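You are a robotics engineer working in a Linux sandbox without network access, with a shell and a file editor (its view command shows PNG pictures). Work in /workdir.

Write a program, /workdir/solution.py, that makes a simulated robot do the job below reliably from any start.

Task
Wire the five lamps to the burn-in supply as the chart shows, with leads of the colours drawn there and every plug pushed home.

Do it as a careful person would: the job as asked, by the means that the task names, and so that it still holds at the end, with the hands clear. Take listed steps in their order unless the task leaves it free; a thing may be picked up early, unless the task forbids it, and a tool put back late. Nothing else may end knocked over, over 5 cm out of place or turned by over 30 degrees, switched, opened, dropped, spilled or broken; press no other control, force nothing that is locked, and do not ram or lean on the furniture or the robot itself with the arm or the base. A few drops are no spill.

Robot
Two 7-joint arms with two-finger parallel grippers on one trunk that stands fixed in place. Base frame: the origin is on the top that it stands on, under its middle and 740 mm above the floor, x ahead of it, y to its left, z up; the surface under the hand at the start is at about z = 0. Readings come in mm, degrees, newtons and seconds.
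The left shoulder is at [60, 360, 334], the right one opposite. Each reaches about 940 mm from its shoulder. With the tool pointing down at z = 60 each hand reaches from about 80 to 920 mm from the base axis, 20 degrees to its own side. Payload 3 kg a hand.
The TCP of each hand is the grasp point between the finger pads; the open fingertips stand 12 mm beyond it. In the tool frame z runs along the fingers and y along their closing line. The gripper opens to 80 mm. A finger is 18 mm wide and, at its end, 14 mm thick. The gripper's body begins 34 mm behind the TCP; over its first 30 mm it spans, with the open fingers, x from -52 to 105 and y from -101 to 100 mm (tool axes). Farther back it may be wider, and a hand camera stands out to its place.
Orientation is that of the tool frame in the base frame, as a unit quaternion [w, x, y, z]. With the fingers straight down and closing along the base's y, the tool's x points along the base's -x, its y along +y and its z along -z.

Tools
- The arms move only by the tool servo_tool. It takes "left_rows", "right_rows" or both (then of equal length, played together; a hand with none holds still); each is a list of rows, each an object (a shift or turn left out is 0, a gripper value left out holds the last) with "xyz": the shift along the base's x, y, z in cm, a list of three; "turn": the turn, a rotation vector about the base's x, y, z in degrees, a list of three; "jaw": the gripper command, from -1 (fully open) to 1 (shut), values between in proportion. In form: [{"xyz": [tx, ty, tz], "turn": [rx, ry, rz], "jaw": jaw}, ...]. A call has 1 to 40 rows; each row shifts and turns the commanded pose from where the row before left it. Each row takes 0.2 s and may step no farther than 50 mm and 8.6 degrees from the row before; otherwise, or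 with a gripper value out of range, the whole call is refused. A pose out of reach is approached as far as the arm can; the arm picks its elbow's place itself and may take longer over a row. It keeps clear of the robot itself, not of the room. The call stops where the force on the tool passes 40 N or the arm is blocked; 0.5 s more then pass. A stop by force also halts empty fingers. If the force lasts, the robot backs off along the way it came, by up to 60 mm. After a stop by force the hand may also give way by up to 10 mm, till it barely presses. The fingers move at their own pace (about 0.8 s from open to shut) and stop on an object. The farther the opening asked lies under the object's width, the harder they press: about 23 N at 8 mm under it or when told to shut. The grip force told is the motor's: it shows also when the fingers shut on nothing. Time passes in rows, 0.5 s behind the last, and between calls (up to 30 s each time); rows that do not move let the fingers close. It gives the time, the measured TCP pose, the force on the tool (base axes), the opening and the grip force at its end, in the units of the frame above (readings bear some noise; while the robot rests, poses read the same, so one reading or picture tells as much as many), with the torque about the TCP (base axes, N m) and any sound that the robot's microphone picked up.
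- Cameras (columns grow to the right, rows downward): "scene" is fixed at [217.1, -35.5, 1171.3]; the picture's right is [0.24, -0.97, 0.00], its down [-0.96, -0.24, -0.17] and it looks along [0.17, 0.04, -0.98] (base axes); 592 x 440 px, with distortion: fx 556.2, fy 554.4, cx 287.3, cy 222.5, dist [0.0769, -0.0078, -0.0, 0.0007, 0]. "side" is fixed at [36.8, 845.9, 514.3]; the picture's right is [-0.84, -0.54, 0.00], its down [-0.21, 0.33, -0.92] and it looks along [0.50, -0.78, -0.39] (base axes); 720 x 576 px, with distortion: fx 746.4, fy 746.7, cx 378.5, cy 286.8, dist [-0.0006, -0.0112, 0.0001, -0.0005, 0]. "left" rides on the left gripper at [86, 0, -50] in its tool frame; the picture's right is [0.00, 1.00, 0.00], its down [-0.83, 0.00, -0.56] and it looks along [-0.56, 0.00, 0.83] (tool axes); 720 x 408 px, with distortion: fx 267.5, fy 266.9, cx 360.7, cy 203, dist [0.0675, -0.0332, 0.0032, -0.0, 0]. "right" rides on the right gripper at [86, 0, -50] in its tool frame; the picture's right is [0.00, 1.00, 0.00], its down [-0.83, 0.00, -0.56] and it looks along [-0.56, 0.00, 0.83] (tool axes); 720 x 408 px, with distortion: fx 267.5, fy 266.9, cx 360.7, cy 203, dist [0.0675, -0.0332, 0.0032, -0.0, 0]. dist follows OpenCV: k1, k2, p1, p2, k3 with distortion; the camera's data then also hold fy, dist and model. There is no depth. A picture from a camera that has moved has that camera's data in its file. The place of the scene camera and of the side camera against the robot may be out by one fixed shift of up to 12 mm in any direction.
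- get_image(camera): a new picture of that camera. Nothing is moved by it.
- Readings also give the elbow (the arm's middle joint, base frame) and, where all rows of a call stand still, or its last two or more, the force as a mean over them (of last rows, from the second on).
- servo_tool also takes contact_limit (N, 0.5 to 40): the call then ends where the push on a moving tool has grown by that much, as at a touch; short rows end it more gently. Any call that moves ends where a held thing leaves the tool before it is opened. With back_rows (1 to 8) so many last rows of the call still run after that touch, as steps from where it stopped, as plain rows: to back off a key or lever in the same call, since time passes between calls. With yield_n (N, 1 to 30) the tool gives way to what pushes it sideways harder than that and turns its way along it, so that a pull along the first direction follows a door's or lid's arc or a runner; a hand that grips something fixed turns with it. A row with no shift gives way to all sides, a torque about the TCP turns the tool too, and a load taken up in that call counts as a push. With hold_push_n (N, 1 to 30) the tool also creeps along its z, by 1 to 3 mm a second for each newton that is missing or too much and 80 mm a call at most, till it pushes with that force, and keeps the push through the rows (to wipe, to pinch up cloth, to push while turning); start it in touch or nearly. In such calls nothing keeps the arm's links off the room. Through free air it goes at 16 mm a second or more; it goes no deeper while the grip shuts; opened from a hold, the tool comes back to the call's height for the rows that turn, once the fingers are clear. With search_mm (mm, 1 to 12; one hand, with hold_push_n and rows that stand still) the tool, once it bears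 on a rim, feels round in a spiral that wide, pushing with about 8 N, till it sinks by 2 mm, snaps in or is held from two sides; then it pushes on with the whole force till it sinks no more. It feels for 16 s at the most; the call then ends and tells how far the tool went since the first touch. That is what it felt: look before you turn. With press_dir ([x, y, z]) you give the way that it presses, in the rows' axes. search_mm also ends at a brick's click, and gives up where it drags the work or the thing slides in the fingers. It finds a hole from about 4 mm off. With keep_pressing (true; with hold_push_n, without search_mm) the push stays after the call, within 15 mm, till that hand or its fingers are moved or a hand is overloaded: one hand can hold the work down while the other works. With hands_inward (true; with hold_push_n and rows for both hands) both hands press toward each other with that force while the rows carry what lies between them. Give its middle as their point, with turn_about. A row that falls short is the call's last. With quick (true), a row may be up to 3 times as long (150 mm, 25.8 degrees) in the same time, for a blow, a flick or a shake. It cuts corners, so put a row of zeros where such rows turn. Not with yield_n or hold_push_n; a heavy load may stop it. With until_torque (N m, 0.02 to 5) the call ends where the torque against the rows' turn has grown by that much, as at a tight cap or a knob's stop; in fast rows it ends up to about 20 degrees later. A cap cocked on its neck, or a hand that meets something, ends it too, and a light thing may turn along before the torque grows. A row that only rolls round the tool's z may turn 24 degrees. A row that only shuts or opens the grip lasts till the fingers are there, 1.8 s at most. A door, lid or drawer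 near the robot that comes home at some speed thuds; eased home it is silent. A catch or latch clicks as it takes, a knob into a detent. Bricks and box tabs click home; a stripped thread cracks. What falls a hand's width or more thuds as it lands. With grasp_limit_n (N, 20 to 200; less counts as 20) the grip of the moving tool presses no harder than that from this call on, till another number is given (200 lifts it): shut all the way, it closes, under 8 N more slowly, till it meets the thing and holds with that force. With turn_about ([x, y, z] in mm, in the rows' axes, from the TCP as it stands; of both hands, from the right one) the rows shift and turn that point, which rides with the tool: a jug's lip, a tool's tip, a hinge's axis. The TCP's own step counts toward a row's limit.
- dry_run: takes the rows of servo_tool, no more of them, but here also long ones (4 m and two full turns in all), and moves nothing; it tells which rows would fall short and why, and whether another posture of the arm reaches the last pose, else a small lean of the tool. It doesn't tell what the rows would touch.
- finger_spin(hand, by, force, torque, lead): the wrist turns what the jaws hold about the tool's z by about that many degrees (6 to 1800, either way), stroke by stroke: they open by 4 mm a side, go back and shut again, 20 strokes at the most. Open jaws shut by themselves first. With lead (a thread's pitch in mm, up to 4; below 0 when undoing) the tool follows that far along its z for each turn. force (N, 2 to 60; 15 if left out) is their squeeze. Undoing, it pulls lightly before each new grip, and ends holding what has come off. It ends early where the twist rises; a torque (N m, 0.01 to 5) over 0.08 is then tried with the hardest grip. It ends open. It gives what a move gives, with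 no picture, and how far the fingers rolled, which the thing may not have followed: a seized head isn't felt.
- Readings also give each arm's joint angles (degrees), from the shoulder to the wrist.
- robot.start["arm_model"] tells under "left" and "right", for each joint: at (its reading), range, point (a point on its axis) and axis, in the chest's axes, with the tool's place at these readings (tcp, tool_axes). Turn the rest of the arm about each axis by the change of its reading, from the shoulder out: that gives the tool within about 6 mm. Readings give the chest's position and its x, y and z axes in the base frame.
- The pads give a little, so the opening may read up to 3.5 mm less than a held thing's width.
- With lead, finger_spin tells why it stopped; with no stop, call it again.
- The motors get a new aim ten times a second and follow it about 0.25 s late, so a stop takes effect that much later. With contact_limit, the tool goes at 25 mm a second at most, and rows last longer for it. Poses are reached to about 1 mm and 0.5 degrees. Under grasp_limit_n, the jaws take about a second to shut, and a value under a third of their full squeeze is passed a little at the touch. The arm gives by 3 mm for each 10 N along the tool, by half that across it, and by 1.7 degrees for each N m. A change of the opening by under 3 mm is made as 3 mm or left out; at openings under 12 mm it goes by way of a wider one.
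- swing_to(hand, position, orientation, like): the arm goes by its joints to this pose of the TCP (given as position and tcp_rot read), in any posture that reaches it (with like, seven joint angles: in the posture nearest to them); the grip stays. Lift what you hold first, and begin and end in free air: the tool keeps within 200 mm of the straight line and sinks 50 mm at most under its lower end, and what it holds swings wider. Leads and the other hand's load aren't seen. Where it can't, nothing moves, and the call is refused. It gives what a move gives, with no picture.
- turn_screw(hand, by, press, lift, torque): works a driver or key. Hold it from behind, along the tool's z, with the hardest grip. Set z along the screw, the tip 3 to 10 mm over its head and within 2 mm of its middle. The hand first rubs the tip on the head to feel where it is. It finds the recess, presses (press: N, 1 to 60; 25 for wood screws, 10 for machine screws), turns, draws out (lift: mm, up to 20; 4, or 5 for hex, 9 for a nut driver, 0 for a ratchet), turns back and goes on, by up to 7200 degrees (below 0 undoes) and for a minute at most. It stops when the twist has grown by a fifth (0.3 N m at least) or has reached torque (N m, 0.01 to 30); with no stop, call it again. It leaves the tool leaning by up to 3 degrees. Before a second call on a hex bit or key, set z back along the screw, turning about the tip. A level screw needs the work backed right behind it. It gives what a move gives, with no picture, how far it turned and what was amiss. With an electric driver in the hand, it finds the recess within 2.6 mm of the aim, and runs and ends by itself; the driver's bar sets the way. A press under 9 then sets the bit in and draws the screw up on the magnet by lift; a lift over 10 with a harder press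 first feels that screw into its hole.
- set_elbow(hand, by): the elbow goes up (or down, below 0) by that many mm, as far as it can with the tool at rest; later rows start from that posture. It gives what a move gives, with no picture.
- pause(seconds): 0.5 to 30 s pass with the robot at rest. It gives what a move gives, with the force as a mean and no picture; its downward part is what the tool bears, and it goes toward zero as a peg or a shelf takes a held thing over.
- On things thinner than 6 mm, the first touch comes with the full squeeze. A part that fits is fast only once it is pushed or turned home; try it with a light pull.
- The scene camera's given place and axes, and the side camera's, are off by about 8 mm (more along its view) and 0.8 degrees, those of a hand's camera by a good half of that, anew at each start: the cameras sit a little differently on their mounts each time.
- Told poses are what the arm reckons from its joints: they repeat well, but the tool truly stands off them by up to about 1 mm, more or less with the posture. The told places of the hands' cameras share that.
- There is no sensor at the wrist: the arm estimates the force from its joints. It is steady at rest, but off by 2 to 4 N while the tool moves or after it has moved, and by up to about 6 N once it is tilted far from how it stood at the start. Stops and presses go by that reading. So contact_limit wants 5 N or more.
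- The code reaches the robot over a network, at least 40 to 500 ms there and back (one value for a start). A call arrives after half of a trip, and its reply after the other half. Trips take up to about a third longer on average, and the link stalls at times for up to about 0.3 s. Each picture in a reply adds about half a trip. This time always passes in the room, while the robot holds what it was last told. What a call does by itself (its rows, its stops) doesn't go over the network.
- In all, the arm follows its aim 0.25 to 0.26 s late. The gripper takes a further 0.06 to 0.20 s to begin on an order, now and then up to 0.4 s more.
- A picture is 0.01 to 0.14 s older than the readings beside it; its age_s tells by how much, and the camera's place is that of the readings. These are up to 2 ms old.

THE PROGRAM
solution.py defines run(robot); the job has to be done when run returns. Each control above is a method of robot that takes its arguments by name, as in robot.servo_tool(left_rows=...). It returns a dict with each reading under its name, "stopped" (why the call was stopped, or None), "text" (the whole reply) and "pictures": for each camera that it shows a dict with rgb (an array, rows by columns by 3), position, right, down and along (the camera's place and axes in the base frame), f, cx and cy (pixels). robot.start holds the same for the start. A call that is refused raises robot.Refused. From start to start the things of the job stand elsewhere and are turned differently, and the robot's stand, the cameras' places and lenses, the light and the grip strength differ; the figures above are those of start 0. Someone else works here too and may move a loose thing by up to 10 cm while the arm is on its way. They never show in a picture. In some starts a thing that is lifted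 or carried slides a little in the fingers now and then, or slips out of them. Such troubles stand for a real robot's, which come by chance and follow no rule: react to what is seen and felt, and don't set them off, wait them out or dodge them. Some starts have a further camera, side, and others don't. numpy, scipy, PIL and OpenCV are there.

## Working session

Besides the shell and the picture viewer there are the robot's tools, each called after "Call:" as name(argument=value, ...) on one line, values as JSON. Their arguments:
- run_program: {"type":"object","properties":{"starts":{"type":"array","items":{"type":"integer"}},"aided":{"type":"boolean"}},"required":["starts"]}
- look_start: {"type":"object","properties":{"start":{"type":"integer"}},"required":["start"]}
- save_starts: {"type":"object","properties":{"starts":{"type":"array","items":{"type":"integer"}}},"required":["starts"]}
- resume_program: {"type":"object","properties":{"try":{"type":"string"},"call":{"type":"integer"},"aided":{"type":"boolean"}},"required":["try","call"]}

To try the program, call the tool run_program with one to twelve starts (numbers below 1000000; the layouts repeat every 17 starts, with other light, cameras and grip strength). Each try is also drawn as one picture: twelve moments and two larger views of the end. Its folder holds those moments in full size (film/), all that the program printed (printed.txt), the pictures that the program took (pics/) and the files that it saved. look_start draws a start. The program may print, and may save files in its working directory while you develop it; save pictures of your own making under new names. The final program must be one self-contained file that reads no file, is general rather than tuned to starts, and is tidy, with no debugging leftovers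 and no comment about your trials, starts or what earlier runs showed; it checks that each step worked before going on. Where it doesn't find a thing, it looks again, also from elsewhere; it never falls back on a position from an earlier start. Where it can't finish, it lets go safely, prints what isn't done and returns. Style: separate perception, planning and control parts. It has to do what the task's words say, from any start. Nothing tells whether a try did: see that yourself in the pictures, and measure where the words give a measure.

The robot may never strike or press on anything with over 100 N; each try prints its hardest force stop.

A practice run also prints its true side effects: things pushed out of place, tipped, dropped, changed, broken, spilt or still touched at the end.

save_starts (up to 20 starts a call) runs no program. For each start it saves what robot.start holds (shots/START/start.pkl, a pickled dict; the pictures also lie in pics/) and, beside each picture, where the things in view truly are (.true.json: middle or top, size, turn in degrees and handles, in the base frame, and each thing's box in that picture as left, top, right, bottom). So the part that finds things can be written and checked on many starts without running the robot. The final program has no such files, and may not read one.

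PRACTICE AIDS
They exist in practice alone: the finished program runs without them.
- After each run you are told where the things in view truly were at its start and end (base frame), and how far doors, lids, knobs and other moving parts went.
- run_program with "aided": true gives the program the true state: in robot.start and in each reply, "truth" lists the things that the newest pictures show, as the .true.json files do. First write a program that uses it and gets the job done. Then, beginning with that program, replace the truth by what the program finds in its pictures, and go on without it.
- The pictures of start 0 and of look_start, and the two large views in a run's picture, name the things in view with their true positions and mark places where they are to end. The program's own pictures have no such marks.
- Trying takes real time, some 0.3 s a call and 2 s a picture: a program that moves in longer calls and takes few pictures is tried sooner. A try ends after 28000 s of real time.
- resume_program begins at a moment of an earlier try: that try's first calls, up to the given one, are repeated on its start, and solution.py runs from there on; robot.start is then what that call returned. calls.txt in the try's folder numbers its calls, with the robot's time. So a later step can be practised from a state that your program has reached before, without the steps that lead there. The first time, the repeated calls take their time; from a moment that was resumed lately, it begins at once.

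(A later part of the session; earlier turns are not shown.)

```bash
cd /workdir; cat src/40_job.py dev/debug.py dev/lg.sh dev/build.sh dev/maps.py
```

```text
class GiveUp(Exception):
    """The job cannot go on."""


def pose_at(x, y, z, yaw=0.0, pitch=0.0):
    return Pose(np.array([x, y, z], float), yaw, pitch)


def other(hand):
    return HANDS[1 - HANDS.index(hand)]


class Job:
    """Runs the work: look, take a plug, push it home, check, and so on till all ten are in."""

    def __init__(self, robot):
        self.arms = Arms(robot)
        self.plan = None
        self.last_hand = "left"

    def view_from(self, hand, pose):
        self.arms.travel(hand, pose, opening=80)
        return self.arms.look(hand)

    def study(self):
        """Find and read the chart, find the supply, and fit both cameras to it."""
        self.arms.park("right")
        chart, wiring = self.study_chart()
        supply, supplies = self.find_supply(), {}
        for hand in HANDS:
            self.arms.park(other(hand))
            self.arms.mounts[hand], supplies[hand] = self.calibrate(hand, supply)
            self.last_hand = hand
        self.plan = Planner(supplies, chart, wiring)

    def study_chart(self):
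        for pose in (pose_at(400, 340, 380, 0, -22), pose_at(330, 250, 400, 0, -15), pose_at(450, 450, 380, 0, -22),
                     pose_at(380, 0, 400, 0, -22), pose_at(330, -200, 400, -20, -22)):
            view = self.view_from("left", pose)
            chart = find_chart(view)
            wiring = chart and read_chart(view, chart)
            if wiring:
                return chart, wiring
        raise GiveUp("the chart could not be read")

    def find_supply(self):
        for pose in (pose_at(430, 0, 380, 0, 15), pose_at(430, -150, 400, 0, 10), pose_at(520, 150, 420, 0, 10)):
            supply = find_supply(self.view_from("left", pose))
            if supply:
                return supply
        raise GiveUp("the supply was not found")

    def calibrate(self, hand, supply):
        pictures, side = [], SIDE[hand]
        self.arms.travel(hand, Pose(supply.world([-50, -40 * side, TRAVEL_HEIGHT]), supply.yaw), opening=80)
        for views in (((-50, 0, 175, 0, -15), (-40, 70, 150, -35, -10), (-55, 0, 90, 0, 0), (-50, -60, 150, 10, -10)),
                      ((-70, -30, 120, 0, -10), (-30, -90, 170, 20, -5), (-40, 20, 140, -20, 0))):
            for x, y, z, yaw, pitch in views:
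                pose = Pose(supply.world([x, y * side, z]), supply.yaw + yaw * side, pitch)
                while reach_margin(hand, pose) < 15:
                    pose = pose.shifted(-10 * side * supply.axes[:, 1])
                self.arms.move(hand, pose)
                pictures.append(self.arms.look(hand).picture)
            result = calibrate(pictures, supply)
            if result:
                return result
        raise GiveUp("the supply's sockets were not found")

    def survey(self, wide=False):
        """Map the table in front of the supply and on both sides of it."""
        x, y, _ = self.plan.supply.origin
        maps = []
        for hand in (self.last_hand, other(self.last_hand)):
            side = SIDE[hand]
            stops = [(pose_at(x - 60, y, 380, 0, 25), (60, y - 420), (x + 60, y + 420))] if not maps else []
            stops.append((pose_at(x + 50, y + 350 * side, 380, -90 * side, 20),
                          (100, y + 390 * side - 240), (730, y + 390 * side + 240)))
            if wide:
                stops.append((pose_at(x + 260, y + 250 * side, 380, 0, 25),
                              (x, y + 250 * side - 300), (780, y + 250 * side + 300)))
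                stops.append((pose_at(x + 50, y + 560 * side, 380, -90 * side, 25),
                              (60, y + 570 * side - 160), (730, y + 570 * side + 160)))
            maps += [TableMap(self.view_from(hand, pose), low, high, 1.5, self.plan.solids()) for pose, low, high in stops]
            self.arms.park(hand)
        return Scene(maps)

    def close_look(self, hand, height):
        place = self.arms.aim[hand].xyz
        return Scene([TableMap(self.arms.look(hand), place - 120, place + 120, 0.8, self.plan.solids(), height)])

    def take(self, hold):
        """Go to a hold, look at it again from close by and shut the fingers on it. Gives the hold as taken, or None."""
        arms, hand, colour = self.arms, hold.hand, hold.colour
        self.last_hand = hand
        if not arms.travel(hand, hold.pose.at_height(LOOK_HEIGHT), opening=80):
            return None
        for _ in range(3):
            hover = arms.aim[hand]
            if hold.plug:
                scene = self.close_look(hand, PLUG_RADIUS)
                plug = min(scene.plugs_of(colour), key=lambda plug: np.linalg.norm(plug.xyz - hold.plug.xyz), default=None)
                seen = plug and self.plan.grasp(scene, plug, hand)
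            else:
                seen = self.plan.pinch(self.close_look(hand, 2.0), colour, hand, hold.pose.xyz, hold.pose.yaw, hold.pose.pitch)
            print("  close", seen)
            if not seen or seen.cost > WORST_GRASP or abs(seen.pose.yaw - hover.yaw) > 60:
                return None
            hold = seen
            if np.linalg.norm((hold.pose.xyz - hover.xyz)[:2]) < 30 and abs(hold.pose.yaw - hover.yaw) < 15:
                break
            if not arms.move(hand, hold.pose.at_height(LOOK_HEIGHT)):
                return None
        if not arms.move(hand, hold.pose.at_height(80), hold.pose.shifted(18 * UP), opening=hold.opening, stride=25):
            return None
        arms.move(hand, hold.pose, contact_limit=8)
        arms.move(hand, opening=0, rest=4)
        if self.holds(hand, hold):
            return hold
        self.let_go(hand)
        return None

    def holds(self, hand, hold):
        low, high = (12.0, 14.6) if hold.plug else (1.5, 6.0)
        return low < self.arms.opening(hand) < high

    def let_go(self, hand):
        self.arms.move(hand, opening=GRASP_OPENING, rest=3)
        self.arms.move(hand, self.arms.aim[hand].shifted(60 * UP), stride=20)

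    def tow(self, hold, goal):
        """Carry a hold to another place, so that the lead trails after it."""
        print(" tow", hold, goal)
        taken = self.take(hold)
        self.plan.failures.append((hold.hand, hold.pose.xyz))
        if taken:
            goal = taken.pose.shifted(goal.xyz - hold.pose.xyz)
            if self.arms.move(hold.hand, *self.plan.tow_way(taken, goal), stride=25):
                self.arms.move(hold.hand, goal.shifted((1 if hold.plug else 4) * UP), contact_limit=8)
            self.let_go(hold.hand)

    def push_home(self, hold):
        arms, hand, colour = self.arms, hold.hand, hold.colour
        seat = self.plan.seat(hand, colour)
        axis, across = heading(seat.yaw), heading(seat.yaw + 90)
        if not arms.move(hand, self.plan.seat(hand, colour, STAND_OFF), stride=20):
            return False
        arms.look(hand)
        for sideways, up in ((0, 0), (0, -5), (0, 5), (5, 0), (-5, 0)):
            aim = seat.shifted(sideways * across + up * UP)
            if not (arms.move(hand, aim.shifted(-(PIN + 4) * axis), stride=10) and self.holds(hand, hold)):
                return False
            arms.sounds = ""
            arms.move(hand, rest=3, hold_push_n=20, search_mm=5, press_dir=axis.tolist())
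            if "snap" not in arms.sounds and (arms.position(hand) - seat.xyz) @ axis > -6:
                arms.move(hand, rest=6, hold_push_n=25, press_dir=axis.tolist())
                print("   pushed again")
            miss = Frame(*seat.xyz[:2], seat.yaw).local(arms.position(hand)) - seat.xyz[2] * UP
            print("   pushed", colour, hand, np.round(miss, 1), arms.sounds)
            if "snap" in arms.sounds and abs(miss[0]) < 6:
                return True
            arms.move(hand, arms.aim[hand].shifted(-(PIN + 4 + miss[0]) * axis), stride=10)
        return False

    def connect(self, hold, spot):
        row = self.plan.next_row(hold.colour)
        print(" connect", hold, row, spot)
        taken = self.take(hold)
        if not taken:
            self.plan.failures.append((hold.hand, hold.pose.xyz))
            return
        self.arms.look(hold.hand)
        carried = self.arms.move(hold.hand, *self.plan.carry_way(taken, spot), stride=22) and self.holds(hold.hand, taken)
        if carried and self.push_home(taken):
            self.plan.plugged.append((hold.colour, row))
        else:
            print("FAILED", hold.colour, row)
        self.let_go(hold.hand)

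    def can_do(self, hold, way):
        return self.arms.can(hold.hand, *self.arms.way_to(hold.hand, hold.pose), *way)

    def step(self):
        plan = self.plan
        for wide in (False, True):
            scene = self.survey(wide)
            print(" scene", [(p.colour, *np.round(p.xyz[:2]).tolist(), round(p.yaw), round(p.score, 2), scene.overlaid(p), len(scene.cable_of(p))) for p in scene.plugs])
            for hold, spot in plan.connections(scene):
                if self.can_do(hold, [*plan.carry_way(hold, spot), plan.seat(hold.hand, hold.colour, STAND_OFF)]):
                    return self.connect(hold, spot)
            if wide or any(scene.plugs_of(colour) for colour in plan.wanted()):
                for hold, goal in plan.tows(scene):
                    if self.can_do(hold, plan.tow_way(hold, goal)):
                        return self.tow(hold, goal)
        raise GiveUp("no way was found to take the remaining plugs")

    def work(self):
        self.study()
        for steps in range(18):
            if not self.plan.wanted():
                print("done in", steps)
                return
            self.step()
        raise GiveUp("too many attempts failed")


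def run(robot):
    job = Job(robot)
    try:
        job.work()
    except GiveUp as trouble:
        print("Not done:", trouble, job.plan and job.plan.wanted())
    for hand in HANDS:
        job.arms.park(hand)

# ---------------- development hooks ----------------
import pickle as _pickle, time as _time, traceback as _tb
_LOG = []
import builtins as _b
_F = []
def print(*a, **k):
    if not _F: _F.append(open('log.txt', 'w'))
    _b.print(*a, file=_F[0], flush=True)
    if a and not str(a[0]).startswith(' '): _b.print(*a)
class _Spy:
    def __init__(s, robot):
        s._r = robot; s.start = robot.start; s.Refused = robot.Refused; s.n = 0; s.last = robot.start
    def __getattr__(s, name):
        f = getattr(s._r, name)
        def call(**kw):
            s.n += 1
            try:
                r = f(**kw)
            except s.Refused as e:
                print(f'  #{s.n} {name} REFUSED {e}'); raise
            if name == 'get_image':
                cam = kw['camera']; p = dict(r['pictures'][cam])
                p['png'] = cv2.imencode('.png', p.pop('rgb'))[1]
                _LOG.append(dict(n=s.n, cam=cam, pic=p, truth=r.get('truth'), state={k: v for k, v in s.last.items() if k.startswith(('left', 'right'))}, tag=_TAG[0], by='/'.join(f.name for f in _tb.extract_stack()[-5:-2])))
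                print(f'  #{s.n} image {cam} shot{len(_LOG)-1}')
            elif name == 'dry_run':
                print(f'  #{s.n} dry', r['text'][:170].replace('\n', ' | '))
            else:
                s.last = r
                h = kw.get('hand') or ('left' if 'left_rows' in kw else 'right')
                ex = [l for l in r['text'].split('\n') if not l.startswith(('left_', 'right_', 'chest', 'clock', 'truth', 'left joints', 'right joints'))]
                print(f"  #{s.n} {name[:5]} {h[0]} t={r['clock']:.0f} p={r[h+'_position']} F={r[h+'_contact_force']} w={r[h+'_gripper_width']} j={[round(j) for j in r[h+'_joint angles']]}", *ex)
            return r
        return call
_TAG = [""]
np.set_printoptions(precision=1, suppress=True, legacy="1.25")
_run = run
def run(robot):
    t = _time.time()
    try:
        _run(_Spy(robot))
    finally:
        _pickle.dump(_LOG, open('shots.pkl', 'wb'))
        print('real time', round(_time.time() - t), 'cpu', round(_time.process_time()))
#!/bin/bash
# compact log: lg.sh run
grep -E -v '^  #|^ scene' /workdir/runs/$1/log.txt > /dev/null
grep -E '^ (connect|tow)|^  close|pushed|^[A-Za-z]|stopped|out of reach|heard|REFUSED|swing|fall short' /workdir/runs/$1/log.txt | grep -v 'it sank and bears again' | sed -E 's/Hold\(colour=//; s/pose=Pose\(xyz=array//; s/Pose\(xyz=array//; s/, plug=Plug\([^)]*\)[^)]*\)//; s/, plug=None//; s/([0-9]\.[0-9])[0-9]+/\1/g; s/hand=//; s/ +/ /g; s/F=\[[^]]*\] //' | cut -c1-${2:-210}
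#!/bin/bash
# build.sh [extra files...]
cd /workdir; cat src/*.py "$@" > solution.py; python3 -c "import ast;ast.parse(open('/workdir/solution.py').read())"; cat src/*.py > dev/lib.py
# maps.py run [first last cols scale]: top-down photo mosaics of the surveys of a run
from lib import *; from shots import *; import sys,re
run=sys.argv[1]; L=load(run); log=open(f'/workdir/runs/{run}/log.txt').read().split('\n')
sv=[];cur=[];notes=[]
for l in log:
    m=re.search(r'shot(\d+)',l)
    if m and 'survey' in L[int(m[1])]['by']: cur.append(L[int(m[1])])
    if l.startswith(' scene'): sv.append([cur,[]]); cur=[]
    if sv and l.startswith((' connect',' tow')): sv[-1][1].append(l)
a,b=(int(sys.argv[2]),int(sys.argv[3])) if len(sys.argv)>3 else (0,99)
cols=int(sys.argv[4]) if len(sys.argv)>4 else 3; st=float(sys.argv[5]) if len(sys.argv)>5 else 2.0
xs=np.arange(640,50,-st); ys=np.arange(600,-640,-st); G=grid([0,0,5],heading(0),heading(90),xs,ys); ims=[]
px=lambda p:(int((600-p[1])/st),int((640-p[0])/st))
for k,(shots,notes) in list(enumerate(sv))[a:b]:
    im=np.zeros(G.shape,np.float32); best=np.full(G.shape[:2],1e9)
    for s in shots:
        v=View(s['pic']); d=np.linalg.norm((G-v.position)[...,:2]*[.5,1],axis=-1); d[~(v.shows(G)&(v.project(G)[...,1]<v.finger_row))]=1e9
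        c=v.sample(G); c*=np.array([170,160,135])/np.median(c[d<1e8],axis=0)
        im[d<best]=c[d<best]; best=np.minimum(best,d)
    im=np.clip(im,0,255).astype(np.uint8); t=str(k)
    for n in notes:
        A=[np.array(x.replace(',',' ').split(),float) for x in re.findall(r'\[([-0-9., ]+)\]',n)]
        t+=' '+n.split()[0]+' '+' '.join(re.findall(r"'(\w+)'",n)[:2]); cv2.circle(im,px(A[0]),9,(255,255,0),1)
        if 'None' not in n[-6:]: cv2.drawMarker(im,px(A[-1]),(255,0,255),0,12,1)
    cv2.putText(im,t,(4,14),0,.5,(0,255,255),1); ims.append(im)
save('a.png',tile(ims,cols))
```

Call:
run_program(starts=[0,2,4], aided=true)

```text
start 0: the program ran to its end; ended at 745 s after 325 calls; force stops 1, the hardest at 40 N; side effects: none; picture: runs/010_start0/film.png
truly, at the start (base frame, mm): red lead middle [230.0, 157.0, 3.0]; red plug middle [345.0, 193.0, 7.0], turned -83.0 degrees; red plug middle [350.0, 149.0, 7.0], turned -83.0 degrees; blue lead middle [259.0, 241.0, 3.0]; blue plug middle [354.0, 315.0, 7.0], turned -62.0 degrees; blue plug middle [374.0, 276.0, 7.0], turned -62.0 degrees; green lead middle [352.0, -315.0, 3.0]; green plug middle [469.0, -289.0, 7.0], turned -88.0 degrees; green plug middle [471.0, -333.0, 7.0], turned -88.0 degrees; black lead middle [357.0, 345.0, 3.0]; black plug middle [458.0, 375.0, 7.0], turned -61.0 degrees; black plug middle [479.0, 336.0, 7.0], turned -61.0 degrees; orange lead middle [349.0, -501.0, 3.0]; orange plug middle [433.0, -415.0, 7.0], turned -55.0 degrees; orange plug middle [458.0, -451.0, 7.0], turned -55.0 degrees; wiring chart middle [676.0, 331.0, 133.0], turned -82.0 degrees
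truly, at the end (base frame, mm): red lead middle [349.0, 100.0, 37.0]; red plug middle [446.0, 15.0, 99.0], turned -45.0 degrees; red plug middle [366.0, 80.0, 40.0], turned -90.0 degrees; blue lead middle [316.0, 87.0, 71.0]; blue plug middle [446.0, 80.0, 98.0], turned -90.0 degrees; blue plug middle [366.0, 15.0, 40.0], turned -90.0 degrees; green lead middle [324.0, -141.0, 41.0]; green plug middle [446.0, -180.0, 98.0], turned -90.0 degrees; green plug middle [366.0, -50.0, 40.0], turned -90.0 degrees; black lead middle [340.0, -40.0, 53.0]; black plug middle [366.0, -115.0, 40.0], turned -90.0 degrees; black plug middle [446.0, -50.0, 98.0], turned -90.0 degrees; orange lead middle [334.0, -190.0, 43.0]; orange plug middle [366.0, -180.0, 40.0], turned -90.0 degrees; orange plug middle [446.0, -115.0, 99.0], turned 90.0 degrees
done in 14
real time 387 cpu 28

start 2: the program ran to its end; ended at 379 s after 160 calls; force stops 0; side effects: none; picture: runs/010_start2/film.png
truly, at the start (base frame, mm): red lead middle [364.0, 205.0, 4.0]; red plug middle [478.0, 152.0, 7.0], turned -126.0 degrees; red plug middle [441.0, 120.0, 7.0], turned -120.0 degrees; blue lead middle [335.0, 246.0, 3.0]; blue plug middle [456.0, 246.0, 7.0], turned -103.0 degrees; blue plug middle [446.0, 203.0, 7.0], turned -102.0 degrees; green lead middle [287.0, -396.0, 3.0]; green plug middle [390.0, -333.0, 7.0], turned -69.0 degrees; green plug middle [405.0, -375.0, 7.0], turned -69.0 degrees; black lead middle [361.0, 330.0, 3.0]; black plug middle [470.0, 379.0, 7.0], turned -76.0 degrees; black plug middle [482.0, 337.0, 7.0], turned -76.0 degrees; orange lead middle [458.0, -387.0, 5.0]; orange plug middle [567.0, -431.0, 7.0], turned -123.0 degrees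; orange plug middle [542.0, -467.0, 7.0], turned -124.0 degrees; wiring chart middle [650.0, 360.0, 133.0], turned -85.0 degrees
truly, at the end (base frame, mm): red lead middle [340.0, 335.0, 6.0]; red plug middle [396.0, 244.0, 7.0], turned 44.0 degrees; red plug middle [391.0, 221.0, 7.0], turned 23.0 degrees; blue lead middle [325.0, 110.0, 12.0]; blue plug middle [366.0, -35.0, 40.0], turned -91.0 degrees; blue plug middle [435.0, 268.0, 9.0], turned 130.0 degrees; green lead middle [270.0, 48.0, 10.0]; green plug middle [278.0, 253.0, 7.0], turned 0.0 degrees; green plug middle [366.0, -100.0, 40.0], turned -90.0 degrees; black lead middle [226.0, -51.0, 19.0]; black plug middle [366.0, -165.0, 41.0], turned -91.0 degrees; black plug middle [193.0, 139.0, 7.0], turned -176.0 degrees; orange lead middle [259.0, -327.0, 10.0]; orange plug middle [366.0, -230.0, 40.0], turned -90.0 degrees; orange plug middle [342.0, -482.0, 7.0], turned -145.0 degrees
Not done: no way was found to take the remaining plugs ['red']
real time 199 cpu 18

start 4: the program ran to its end; ended at 766 s after 285 calls; force stops 0; side effects: none; picture: runs/010_start4/film.png
truly, at the start (base frame, mm): red lead middle [217.0, 60.0, 3.0]; red plug middle [327.0, 107.0, 7.0], turned -77.0 degrees; red plug middle [337.0, 64.0, 7.0], turned -77.0 degrees; blue lead middle [410.0, 280.0, 3.0]; blue plug middle [524.0, 318.0, 7.0], turned -82.0 degrees; blue plug middle [530.0, 274.0, 7.0], turned -82.0 degrees; green lead middle [373.0, -334.0, 4.0]; green plug middle [472.0, -268.0, 7.0], turned -60.0 degrees; green plug middle [489.0, -303.0, 7.0], turned -68.0 degrees; black lead middle [398.0, 497.0, 3.0]; black plug middle [510.0, 452.0, 7.0], turned -123.0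 degrees; black plug middle [486.0, 415.0, 7.0], turned -123.0 degrees; orange lead middle [318.0, -392.0, 4.0]; orange plug middle [440.0, -396.0, 7.0], turned -99.0 degrees; orange plug middle [427.0, -443.0, 7.0], turned -105.0 degrees; wiring chart middle [701.0, 306.0, 133.0], turned -86.0 degrees
truly, at the end (base frame, mm): red lead middle [211.0, -19.0, 21.0]; red plug middle [150.0, -201.0, 7.0], turned -20.0 degrees; red plug middle [366.0, 80.0, 41.0], turned -90.0 degrees; blue lead middle [311.0, 149.0, 15.0]; blue plug middle [351.0, 348.0, 7.0], turned 171.0 degrees; green lead middle [434.0, -487.0, 5.0]; green plug middle [476.0, -375.0, 7.0], turned 165.0 degrees; green plug middle [490.0, -389.0, 7.0], turned 142.0 degrees; black lead middle [261.0, 20.0, 21.0]; black plug middle [366.0, -115.0, 40.0], turned -90.0 degrees; black plug middle [141.0, 177.0, 7.0], turned 41.0 degrees; orange lead middle [310.0, -291.0, 10.0]; orange plug middle [392.0, -458.0, 7.0], turned 12.0 degrees; orange plug middle [366.0, -180.0, 40.0], turned -90.0 degrees
Not done: no way was found to take the remaining plugs ['green']
real time 342 cpu 35
```

```bash
cd /workdir; dev/lg.sh 010_start2; cd dev; python3 maps.py 010_start2 0 9 3 2.2
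```

```text
 #1 swing r t=3 p=[169.6, -769.8, 559.8] w=80.1 j=[-72, -22, -3, 108, -1, 94, -44]
 #16 swing l t=29 p=[170.1, 770.2, 560.2] w=80.1 j=[-72, -22, -2, 108, -1, 94, -44]
 #30 swing r t=54 p=[169.3, -770.3, 560.2] w=80.1 j=[-72, -22, -3, 108, -1, 94, -44]
 #33 swing l t=62 p=[171.4, 769.5, 560.0] w=80.1 j=[-72, -22, -2, 108, -1, 94, -44]
 connect 'orange', 'right', ([ 563.8, -429.4, 14.5]), yaw=-32.0, pitch=0.0), opening=28.0, cost=0.5) supply [ 396.6 -562.7 7. ]
 close 'orange', 'right', ([ 565.5, -430.2, 14.5]), yaw=-33.0, pitch=0.0), opening=28.0, cost=0.2)
 pushed orange right [1.1 0.4 1.1] heard: snap
 #53 swing r t=110 p=[169.8, -770.4, 560.3] w=80.1 j=[-70, -22, -4, 108, -1, 94, -44]
 #56 swing l t=118 p=[169.4, 770.2, 559.3] w=80.1 j=[-72, -22, -2, 108, -1, 94, -44]
 connect 'black', 'left', ([466.4, 377. , 14.5]), yaw=13.8, pitch=0.0), opening=28.0, cost=0.6) supply [225.5 157.7 7. ]
 close 'black', 'left', ([467.1, 379.8, 14.5]), yaw=13.9, pitch=0.0), opening=28.0, cost=0.5)
 pushed black left [ 0.7 -1.9 0.2] heard: snap
 #76 swing l t=165 p=[171.4, 769.3, 559.7] w=79.6 j=[-72, -22, -2, 108, -1, 94, -44]
 #79 swing r t=173 p=[169.9, -770.1, 560.3] w=80.1 j=[-71, -22, -3, 108, -1, 94, -44]
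 connect 'blue', 'left', ([452.4, 245.8, 14.5]), yaw=-12.5, pitch=0.0), opening=28.0, cost=0.4) supply [458.9 286.3 7. ]
 close 'blue', 'left', ([454.4, 248.2, 14.5]), yaw=-12.5, pitch=0.0), opening=28.0, cost=0.2)
 pushed blue left [-1.6 -1.7 0.2] heard: snap
 #99 swing l t=222 p=[169.6, 770.6, 560.3] w=80.1 j=[-74, -22, -1, 108, -1, 94, -45]
 #102 swing r t=230 p=[170.7, -769.4, 559.9] w=80.1 j=[-72, -22, -2, 108, -1, 94, -44]
 connect 'green', 'right', ([ 402.7, -383. , 14.5]), yaw=19.2, pitch=0.0), opening=44.0, cost=1.1) supply [283.3 237.7 7. ]
 close 'green', 'right', ([ 406.8, -382.8, 14.5]), yaw=20.5, pitch=0.0), opening=44.0, cost=0.9)
 pushed green right [-0.3 0.2 0.4] heard: snap
 #122 swing r t=282 p=[170.5, -770.6, 560.2] w=79.9 j=[-72, -22, -2, 108, -1, 94, -44]
 #125 swing l t=290 p=[169.1, 770.4, 559.9] w=80.1 j=[-72, -22, -3, 108, -1, 94, -44]
 tow 'red', 'right', ([397.6, 264.7, 13. ]), yaw=113.6, pitch=0.0), opening=28.0, cost=1.0) ([312.7, 349.6, 13. ]), yaw=113.6, pitch=0.0)
 close 'red', 'right', ([399.2, 266.1, 13. ]), yaw=117.3, pitch=0.0), opening=28.0, cost=1.0)
 #141 swing r t=333 p=[170.7, -770.1, 559.7] w=80.1 j=[-73, -22, -2, 108, -1, 94, -44]
 #144 swing l t=341 p=[169.0, 770.4, 559.7] w=80.1 j=[-72, -22, -3, 108, -1, 94, -44]
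 #153 swing r t=363 p=[170.4, -770.8, 559.6] w=80.1 j=[-73, -22, -2, 108, -1, 94, -44]
 #160 swing l t=379 p=[169.5, 770.2, 560.1] w=80.1 j=[-72, -22, -2, 108, -1, 94, -44]
Not done: no way was found to take the remaining plugs ['red']
real time 199 cpu 18
```

View /workdir/runs/010_start0/film.png

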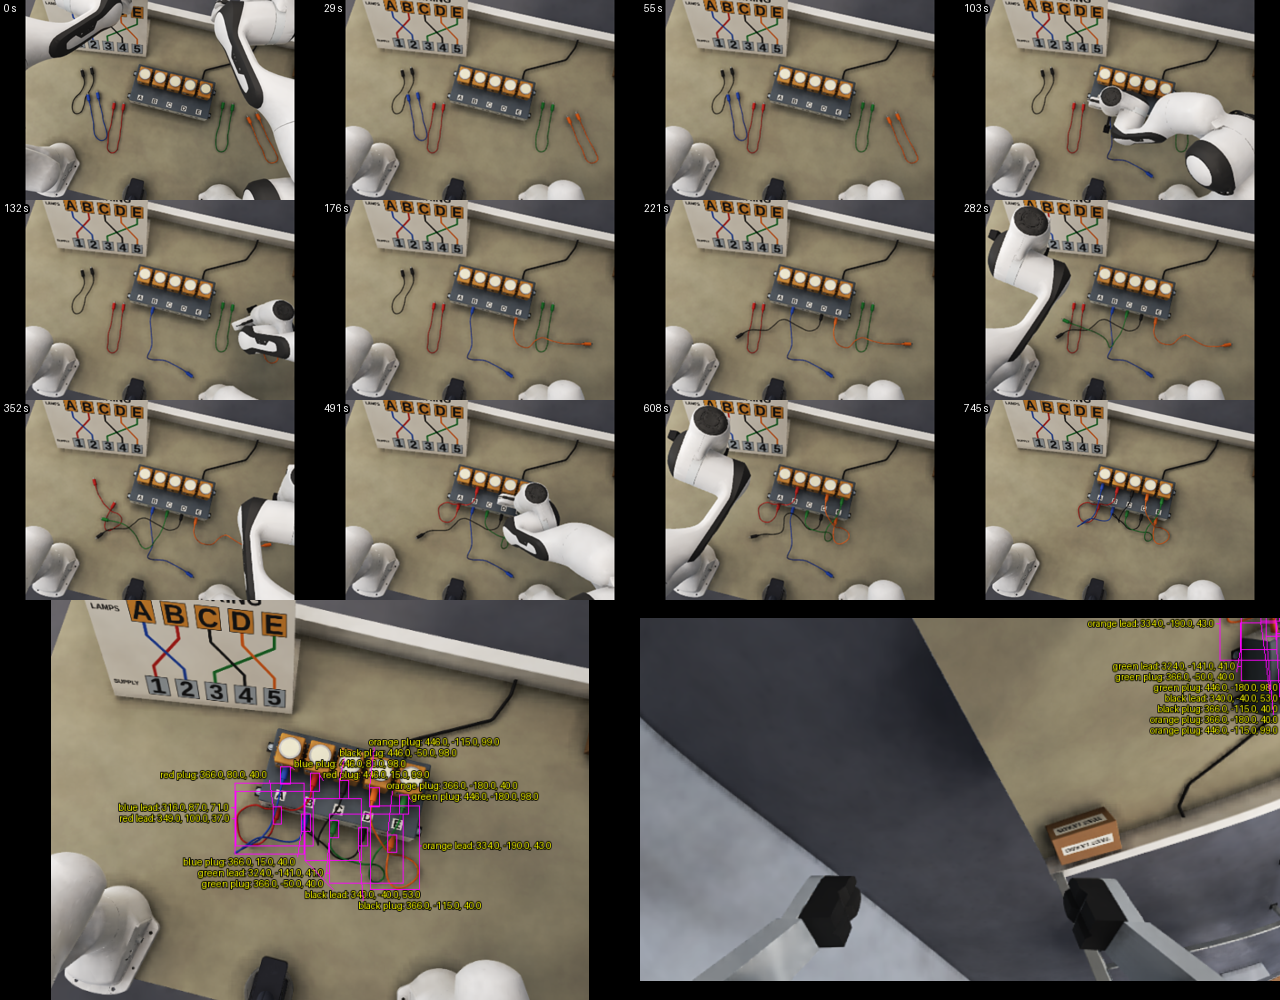

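View /workdir/v/a.png

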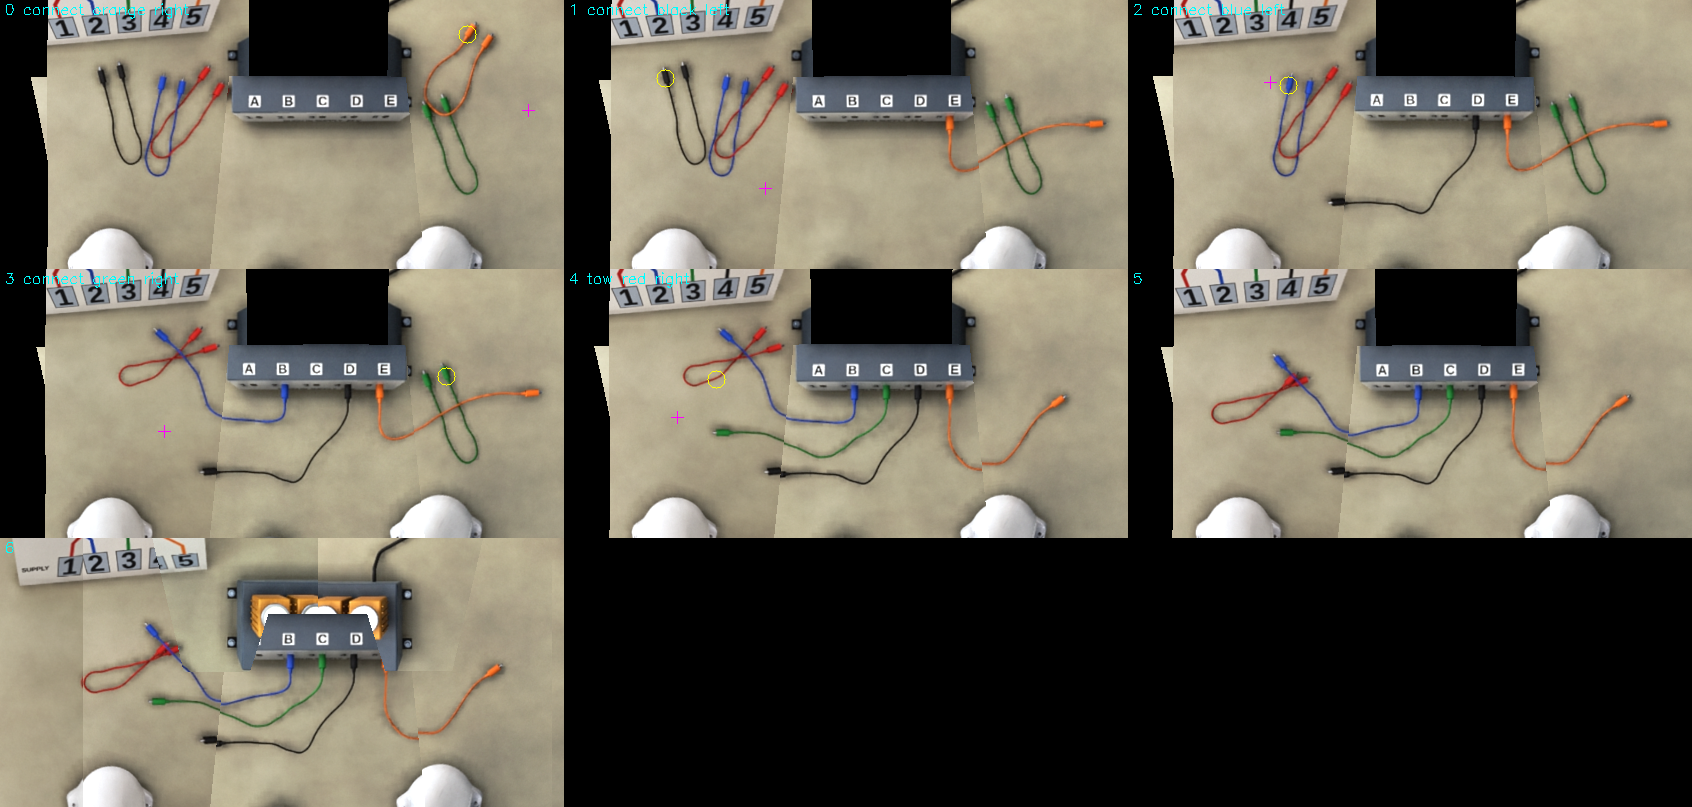

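```bash
cd /workdir; grep -E '^ scene' runs/010_start2/log.txt | tail -3; sed -n '/^ tow/,$p' runs/010_start2/log.txt | cut -c1-220 | head -24; dev/lg.sh 010_start0 | grep -v swing
```

```text
 scene [('green', 278.0, 253.0, 90, 0.91, 0.0, 64), ('black', 189.0, 137.0, 94, 0.89, 0.0, 63), ('red', 463.0, 137.0, -72, 0.88, 11.0, 67), ('red', 494.0, 170.0, -42, 0.88, 10.0, 67), ('orange', 341.0, -481.0, -54, 0.87, 0.0, 63), ('blue', 492.0, 244.0, 48, 0.86, 0.0, 61)]
 scene [('green', 278.0, 254.0, 90, 0.9, 0.0, 64), ('black', 193.0, 138.0, 94, 0.89, 0.0, 63), ('orange', 341.0, -481.0, -55, 0.87, 0.0, 64), ('blue', 433.0, 267.0, 41, 0.87, 6.0, 62)]
 scene [('green', 278.0, 254.0, 90, 0.91, 0.0, 64), ('blue', 433.0, 270.0, 37, 0.9, 27.0, 62), ('black', 193.0, 137.0, 94, 0.89, 0.0, 63), ('orange', 342.0, -482.0, -56, 0.87, 0.0, 64)]
 tow Hold(colour='red', hand='right', pose=Pose(xyz=array([397.6, 264.7,  13. ]), yaw=113.65161117906325, pitch=0.0), opening=28.0, cost=1.0, plug=None) Pose(xyz=array([312.7, 349.6,  13. ]), yaw=113.65161117906325, pitc
  #127 servo r t=302 p=[421.3, 241.1, 324.7] F=[-0.6, 0.5, -1.8] w=79.9 j=[23, 38, 51, 78, -30, 77, -36]
  #128 servo r t=304 p=[397.8, 264.8, 109.8] F=[-0.3, -0.6, -0.6] w=79.9 j=[29, 54, 42, 85, -40, 57, -31]
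  #129 image right shot37
  close Hold(colour='red', hand='right', pose=Pose(xyz=array([399.2, 266.1,  13. ]), yaw=117.31256003467789, pitch=0.0), opening=28.0, cost=1.0, plug=None)
  #130 servo r t=306 p=[398.8, 265.5, 30.6] F=[1.2, 1.4, 0.2] w=27.5 j=[32, 62, 39, 82, -45, 53, -33]
  #131 servo r t=308 p=[399.0, 265.6, 12.7] F=[2.5, -0.6, -0.3] w=27.5 j=[32, 64, 38, 81, -46, 52, -33]
  #132 servo r t=310 p=[399.1, 265.6, 12.8] F=[2.6, -0.6, -0.2] w=2.4 j=[32, 64, 38, 81, -46, 52, -33]
  #133 servo r t=313 p=[314.2, 351.1, 27.6] F=[-0.4, 0.3, -0.5] w=2.4 j=[46, 70, 39, 65, -44, 59, -29]
  #134 servo r t=314 p=[314.2, 350.2, 16.9] F=[-0.3, 1.3, -0.7] w=2.4 j=[47, 71, 39, 65, -44, 58, -29]
  #135 servo r t=316 p=[314.2, 350.2, 16.9] F=[0.0, 1.0, -0.6] w=28.6 j=[47, 71, 39, 65, -44, 58, -29]
  #136 servo r t=317 p=[314.1, 350.9, 76.7] F=[0.5, 0.5, -2.5] w=28.6 j=[45, 65, 40, 68, -42, 62, -29]
  #137 servo r t=324 p=[317.9, -98.3, 380.4] F=[0.5, -0.7, 0.4] w=80.1 j=[-73, 44, 124, 132, -13, 89, 66]
  #138 image right shot38
  #139 servo r t=328 p=[428.0, -448.3, 379.6] F=[0.6, 0.9, 0.3] w=80.1 j=[-94, 83, 129, 138, -69, 124, -44]
  #140 image right shot39
  #141 swing r t=333 p=[170.7, -770.1, 559.7] F=[1.2, 0.5, -1.3] w=80.1 j=[-73, -22, -2, 108, -1, 94, -44]
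  #142 servo l t=338 p=[428.9, 252.1, 379.9] F=[0.9, 0.7, 0.0] w=80.1 j=[-22, -35, 40, 138, 2, 74, -79]
  #143 image left shot40
  #144 swing l t=341 p=[169.0, 770.4, 559.7] F=[0.2, 0.9, 1.1] w=80.1 j=[-72, -22, -3, 108, -1, 94, -44]
 scene [('green', 278.0, 254.0, 90, 0.9, 0.0, 64), ('black', 193.0, 138.0, 94, 0.89, 0.0, 63), ('orange', 341.0, -481.0, -55, 0.87, 0.0, 64), ('blue', 433.0, 267.0, 41, 0.87, 6.0, 62)]
  #145 servo r t=348 p=[317.9, -98.0, 380.5] F=[-0.3, 0.3, -0.7] w=80.1 j=[-29, -39, 53, 129, 35, 103, 10]
  #146 image right shot41
  #147 servo r t=352 p=[428.7, -448.6, 380.3] F=[1.0, 0.4, -0.6] w=80.1 j=[-27, -36, 19, 146, -10, 65, -97]
 connect 'blue', 'right', ([371.7, 278.2, 14.5]), yaw=29.2, pitch=0.0), opening=28.0, cost=0.4) supply [ 203.4 -181.9 7. ]
 close 'blue', 'right', ([372.9, 278. , 14.5]), yaw=27.4, pitch=0.0), opening=28.0, cost=0.1)
 pushed blue right [ 1.5 -1.2 -0.2] heard: snap
 connect 'orange', 'right', ([ 430.3, -414.7, 14.5]), yaw=35.8, pitch=0.0), opening=28.0, cost=0.6) supply [ 429.4 -508.5 7. ]
 close 'orange', 'right', ([ 432. , -414.3, 14.5]), yaw=35.2, pitch=0.0), opening=28.0, cost=0.2)
 pushed orange right [ 1.1 -1.6 1.2] heard: snap
 connect 'black', 'left', ([453.9, 372.7, 14.5]), yaw=28.1, pitch=0.0), opening=28.0, cost=0.7) supply [224.5 204.2 7. ]
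 close 'black', 'left', ([457. , 373.8, 14.5]), yaw=28.8, pitch=0.0), opening=28.0, cost=0.7)
 pushed black left [2.5 0.4 0.9] heard: snap
 connect 'green', 'right', ([ 467.8, -330.7, 14.5]), yaw=3.6, pitch=0.0), opening=28.0, cost=0.9) supply [281.7 284.6 7. ]
 close 'green', 'right', ([ 470. , -331.1, 14.5]), yaw=2.0, pitch=0.0), opening=28.0, cost=0.5)
 pushed green right [ 1.7 -1.6 1.2] heard: snap
 tow 'red', 'right', ([297.1, 143.2, 13. ]), yaw=11.4, pitch=0.0), opening=28.0, cost=1.0) ([387.1, 299. , 13. ]), yaw=11.4, pitch=0.0)
 close 'red', 'right', ([297.7, 144.5, 13. ]), yaw=9.4, pitch=0.0), opening=28.0, cost=1.0)
 connect 'red', 'right', ([342. , 196.9, 14.5]), yaw=-15.0, pitch=0.0), opening=28.0, cost=0.9) supply [ 197.5 -228.5 7. ]
 close None
 connect 'red', 'left', ([426.4, 307.3, 14.5]), yaw=30.3, pitch=0.0), opening=28.0, cost=0.3) supply [456.9 399.4 7. ]
 close 'red', 'left', ([429.6, 308.7, 14.5]), yaw=30.3, pitch=0.0), opening=28.0, cost=0.1)
 pushed red left [1.8 0.6 1. ] heard: snap
 connect 'red', 'left', ([416.4, 417.5, 14.5]), yaw=66.7, pitch=0.0), opening=28.0, cost=0.3) lamp None
 close 'red', 'left', ([419.1, 419.7, 14.5]), yaw=66.8, pitch=0.0), opening=28.0, cost=0.1)
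 pushed red left [2.1 0.3 0.6] heard: snap
 connect 'green', 'right', ([283.1, 219.4, 14.5]), yaw=84.2, pitch=0.0), opening=28.0, cost=0.5) lamp None
 close 'green', 'right', ([282.9, 222. , 14.5]), yaw=83.7, pitch=0.0), opening=28.0, cost=0.4)
 pushed green right [ 2.5 -1.5 -0.4] heard: snap
 connect 'orange', 'right', ([ 343. , -506.5, 14.5]), yaw=-64.4, pitch=0.0), opening=28.0, cost=0.9) lamp None
 close 'orange', 'right', ([ 345.4, -508.6, 14.5]), yaw=-66.0, pitch=0.0), opening=28.0, cost=0.4)
 pushed orange right [ 1.7 -1.6 0.4] heard: snap
 tow 'black', 'right', ([235.8, 167.8, 13. ]), yaw=110.4, pitch=0.0), opening=28.0, cost=1.0) ([235.8, 97.8, 13. ]), yaw=110.4, pitch=0.0)
 close 'black', 'right', ([234.2, 167.8, 13. ]), yaw=110.9, pitch=0.0), opening=28.0, cost=1.0)
 #253 servo r t=579 p=[234.1, 167.3, 12.8] w=28.7 j=[31, 44, 37, 120, -51, 33, -5] stops so far: 1, the hardest at 40 N stopped in row 2 (right hand): the force on the tool passed its limit at 40 N (the reading
 connect 'black', 'right', ([211.5, 150.8, 14.5]), yaw=118.5, pitch=0.0), opening=28.0, cost=0.4) lamp None
 close 'black', 'right', ([211.9, 153.4, 14.5]), yaw=117.0, pitch=0.0), opening=28.0, cost=1.0)
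 pushed black right [ 1.5 -1.2 -1.6] heard: snap
 tow 'blue', 'left', ([ 157.4, -137.6, 13. ]), yaw=-101.3, pitch=0.0), opening=28.0, cost=1.8) ([ 218. , -102.6, 13. ]), yaw=-101.3, pitch=0.0)
 close 'blue', 'left', ([ 156.5, -138.2, 13. ]), yaw=-102.3, pitch=0.0), opening=28.0, cost=1.8)
 #295 servo l t=676 p=[156.7, -137.9, 12.5] w=28.1 j=[-60, -38, 146, 129, 51, 27, -59] stops so far: 1, the hardest at 40 N stopped in row 2 (left hand): the force on the tool changed by as much as was asked; t
 connect 'blue', 'left', ([ 208.7, -174.4, 14.5]), yaw=-95.8, pitch=0.0), opening=28.0, cost=0.8) lamp None
 close 'blue', 'left', ([ 207.7, -173.7, 14.5]), yaw=-95.4, pitch=0.0), opening=28.0, cost=0.6)
 pushed blue left [ 1.8 0.5 -0.4] heard: snap
done in 14
real time 387 cpu 28
```

```bash
cd /workdir; grep -B6 -A6 '#253 ' runs/010_start0/log.txt | cut -c1-520; grep -B2 -A2 '#295 ' runs/010_start0/log.txt | cut -c1-420; dev/lg.sh 010_start4 | grep -v swing; cd dev;  python3 maps.py 010_start4 2 14 4 3
```

```text
 tow Hold(colour='black', hand='right', pose=Pose(xyz=array([235.8, 167.8,  13. ]), yaw=110.49664546600357, pitch=0.0), opening=28.0, cost=1.0, plug=None) Pose(xyz=array([235.8,  97.8,  13. ]), yaw=110.49664546600357, pitch=0.0)
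  #249 servo r t=574 p=[235.2, 167.2, 214.3] F=[-0.4, -0.7, 0.4] w=79.5 j=[11, 21, 63, 123, -25, 50, -22]
  #250 servo r t=575 p=[236.2, 167.4, 109.1] F=[0.1, 0.4, -1.4] w=79.5 j=[23, 33, 48, 124, -39, 40, -13]
  #251 image right shot69
  close Hold(colour='black', hand='right', pose=Pose(xyz=array([234.2, 167.8,  13. ]), yaw=110.91099315709694, pitch=0.0), opening=28.0, cost=1.0, plug=None)
  #252 servo r t=577 p=[234.3, 167.5, 29.6] F=[1.8, -0.4, -0.8] w=28.7 j=[30, 42, 39, 120, -49, 34, -6]
  #253 servo r t=579 p=[234.1, 167.3, 12.8] F=[0.4, -0.7, -0.1] w=28.7 j=[31, 44, 37, 120, -51, 33, -5] stops so far: 1, the hardest at 40 N stopped in row 2 (right hand): the force on the tool passed its limit at 40 N (the readings are from after the stop); the commanded pose is now the measured one
  #254 servo r t=581 p=[234.2, 167.2, 12.7] F=[0.6, -0.3, -0.1] w=3.0 j=[31, 44, 37, 120, -51, 33, -5] stops so far: 1, the hardest at 40 N
  #255 servo r t=583 p=[234.0, 98.0, 28.0] F=[-0.1, -1.3, 1.2] w=3.0 j=[25, 35, 38, 133, -52, 27, -6] stops so far: 1, the hardest at 40 N
  #256 servo r t=584 p=[234.0, 97.8, 16.9] F=[-0.1, -1.1, 2.7] w=3.0 j=[26, 37, 36, 132, -53, 26, -4] stops so far: 1, the hardest at 40 N
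  #257 servo r t=586 p=[234.0, 97.8, 16.9] F=[-0.2, -0.9, 2.7] w=28.1 j=[26, 37, 36, 132, -53, 26, -4] stops so far: 1, the hardest at 40 N
  #258 servo r t=587 p=[234.0, 97.6, 76.7] F=[-0.1, 0.0, -0.7] w=28.1 j=[17, 29, 47, 136, -44, 31, -11] stops so far: 1, the hardest at 40 N
  #259 servo r t=593 p=[319.5, -50.1, 381.0] F=[-0.1, -0.1, -2.2] w=79.5 j=[-76, 30, 126, 128, -2, 85, 58] stops so far: 1, the hardest at 40 N
  close Hold(colour='blue', hand='left', pose=Pose(xyz=array([ 156.5, -138.2,   13. ]), yaw=-102.3479736907867, pitch=0.0), opening=28.0, cost=1.8378352829089508, plug=None)
  #294 servo l t=674 p=[155.5, -137.9, 29.6] F=[-2.0, -2.4, 0.0] w=28.1 j=[-57, -37, 142, 130, 50, 29, -58] stops so far: 1, the hardest at 40 N
  #295 servo l t=676 p=[156.7, -137.9, 12.5] F=[-1.3, 0.2, -0.2] w=28.1 j=[-60, -38, 146, 129, 51, 27, -59] stops so far: 1, the hardest at 40 N stopped in row 2 (left hand): the force on the tool changed by as much as was asked; the commanded pose now lies on the row's line, as far along as the tool got
  #296 servo l t=678 p=[156.8, -137.9, 12.5] F=[-0.5, 0.5, 0.2] w=3.0 j=[-60, -38, 146, 129, 51, 27, -59] stops so far: 1, the hardest at 40 N
  #297 servo l t=680 p=[217.3, -102.8, 28.0] F=[-1.9, -1.0, -0.9] w=3.0 j=[-65, -35, 143, 134, 50, 26, -66] stops so far: 1, the hardest at 40 N
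 connect 'blue', 'left', ([528.4, 273.8, 14.5]), yaw=7.2, pitch=0.0), opening=28.0, cost=0.4) supply [399.8 349.3 7. ]
 close 'blue', 'left', ([529.1, 274. , 14.5]), yaw=7.8, pitch=0.0), opening=28.0, cost=0.2)
 pushed blue left [4. 0.8 0.4] heard: snap
 connect 'black', 'left', ([507.7, 452.3, 14.5]), yaw=-32.2, pitch=0.0), opening=28.0, cost=0.5) supply [224.9 203.5 7. ]
 close 'black', 'left', ([508.8, 452.5, 14.5]), yaw=-32.0, pitch=0.0), opening=28.0, cost=0.5)
 pushed black left [-0.9 0.8 0.2] heard: snap
 connect 'orange', 'right', ([ 422.3, -441.4, 14.5]), yaw=-16.8, pitch=0.0), opening=28.0, cost=0.4) supply [ 402.2 -515.4 7. ]
 close 'orange', 'right', ([ 426.8, -441.4, 14.5]), yaw=-15.3, pitch=0.0), opening=28.0, cost=0.2)
 pushed orange right [ 2.2 -1.4 1.6] heard: snap
 tow 'green', 'right', ([ 478.6, -364.6, 13. ]), yaw=59.2, pitch=0.0), opening=28.0, cost=1.0) ([ 460.5, -432.2, 13. ]), yaw=59.2, pitch=0.0)
 close 'green', 'right', ([ 476.9, -364.2, 13. ]), yaw=61.6, pitch=0.0), opening=28.0, cost=1.0)
 tow 'red', 'left', ([251.2, 41.7, 13. ]), yaw=-165.6, pitch=0.0), opening=28.0, cost=1.0) ([147.2, -18.3, 13. ]), yaw=-165.6, pitch=0.0)
 close 'red', 'left', ([249.1, 41. , 13. ]), yaw=-168.6, pitch=0.0), opening=28.0, cost=4.9)
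 connect 'red', 'right', ([233.4, -5.5, 14.5]), yaw=17.1, pitch=0.0), opening=28.0, cost=0.4) supply [ 172.3 -215.6 7. ]
 close 'red', 'right', ([234.6, -2.8, 14.5]), yaw=16.2, pitch=0.0), opening=28.0, cost=0.1)
 pushed red right [ 2. -1.4 -0.1] heard: snap
 connect 'green', 'right', ([ 466.9, -374.9, 14.5]), yaw=74.0, pitch=0.0), opening=44.0, cost=4.7) supply [281.9 284. 7. ]
 close None
 connect 'green', 'right', ([ 482.3, -379.3, 14.5]), yaw=73.5, pitch=0.0), opening=44.0, cost=4.7) supply [281.9 284. 7. ]
 close None
 connect 'green', 'right', ([ 452.6, -368.9, 14.5]), yaw=73.3, pitch=0.0), opening=78.0, cost=5.6) supply [281.9 284. 7. ]
 close None
 connect 'green', 'right', ([ 498.3, -384. , 14.5]), yaw=73.4, pitch=0.0), opening=78.0, cost=5.5) supply [281.9 284. 7. ]
 close None
Not done: no way was found to take the remaining plugs ['green']
real time 342 cpu 35
```

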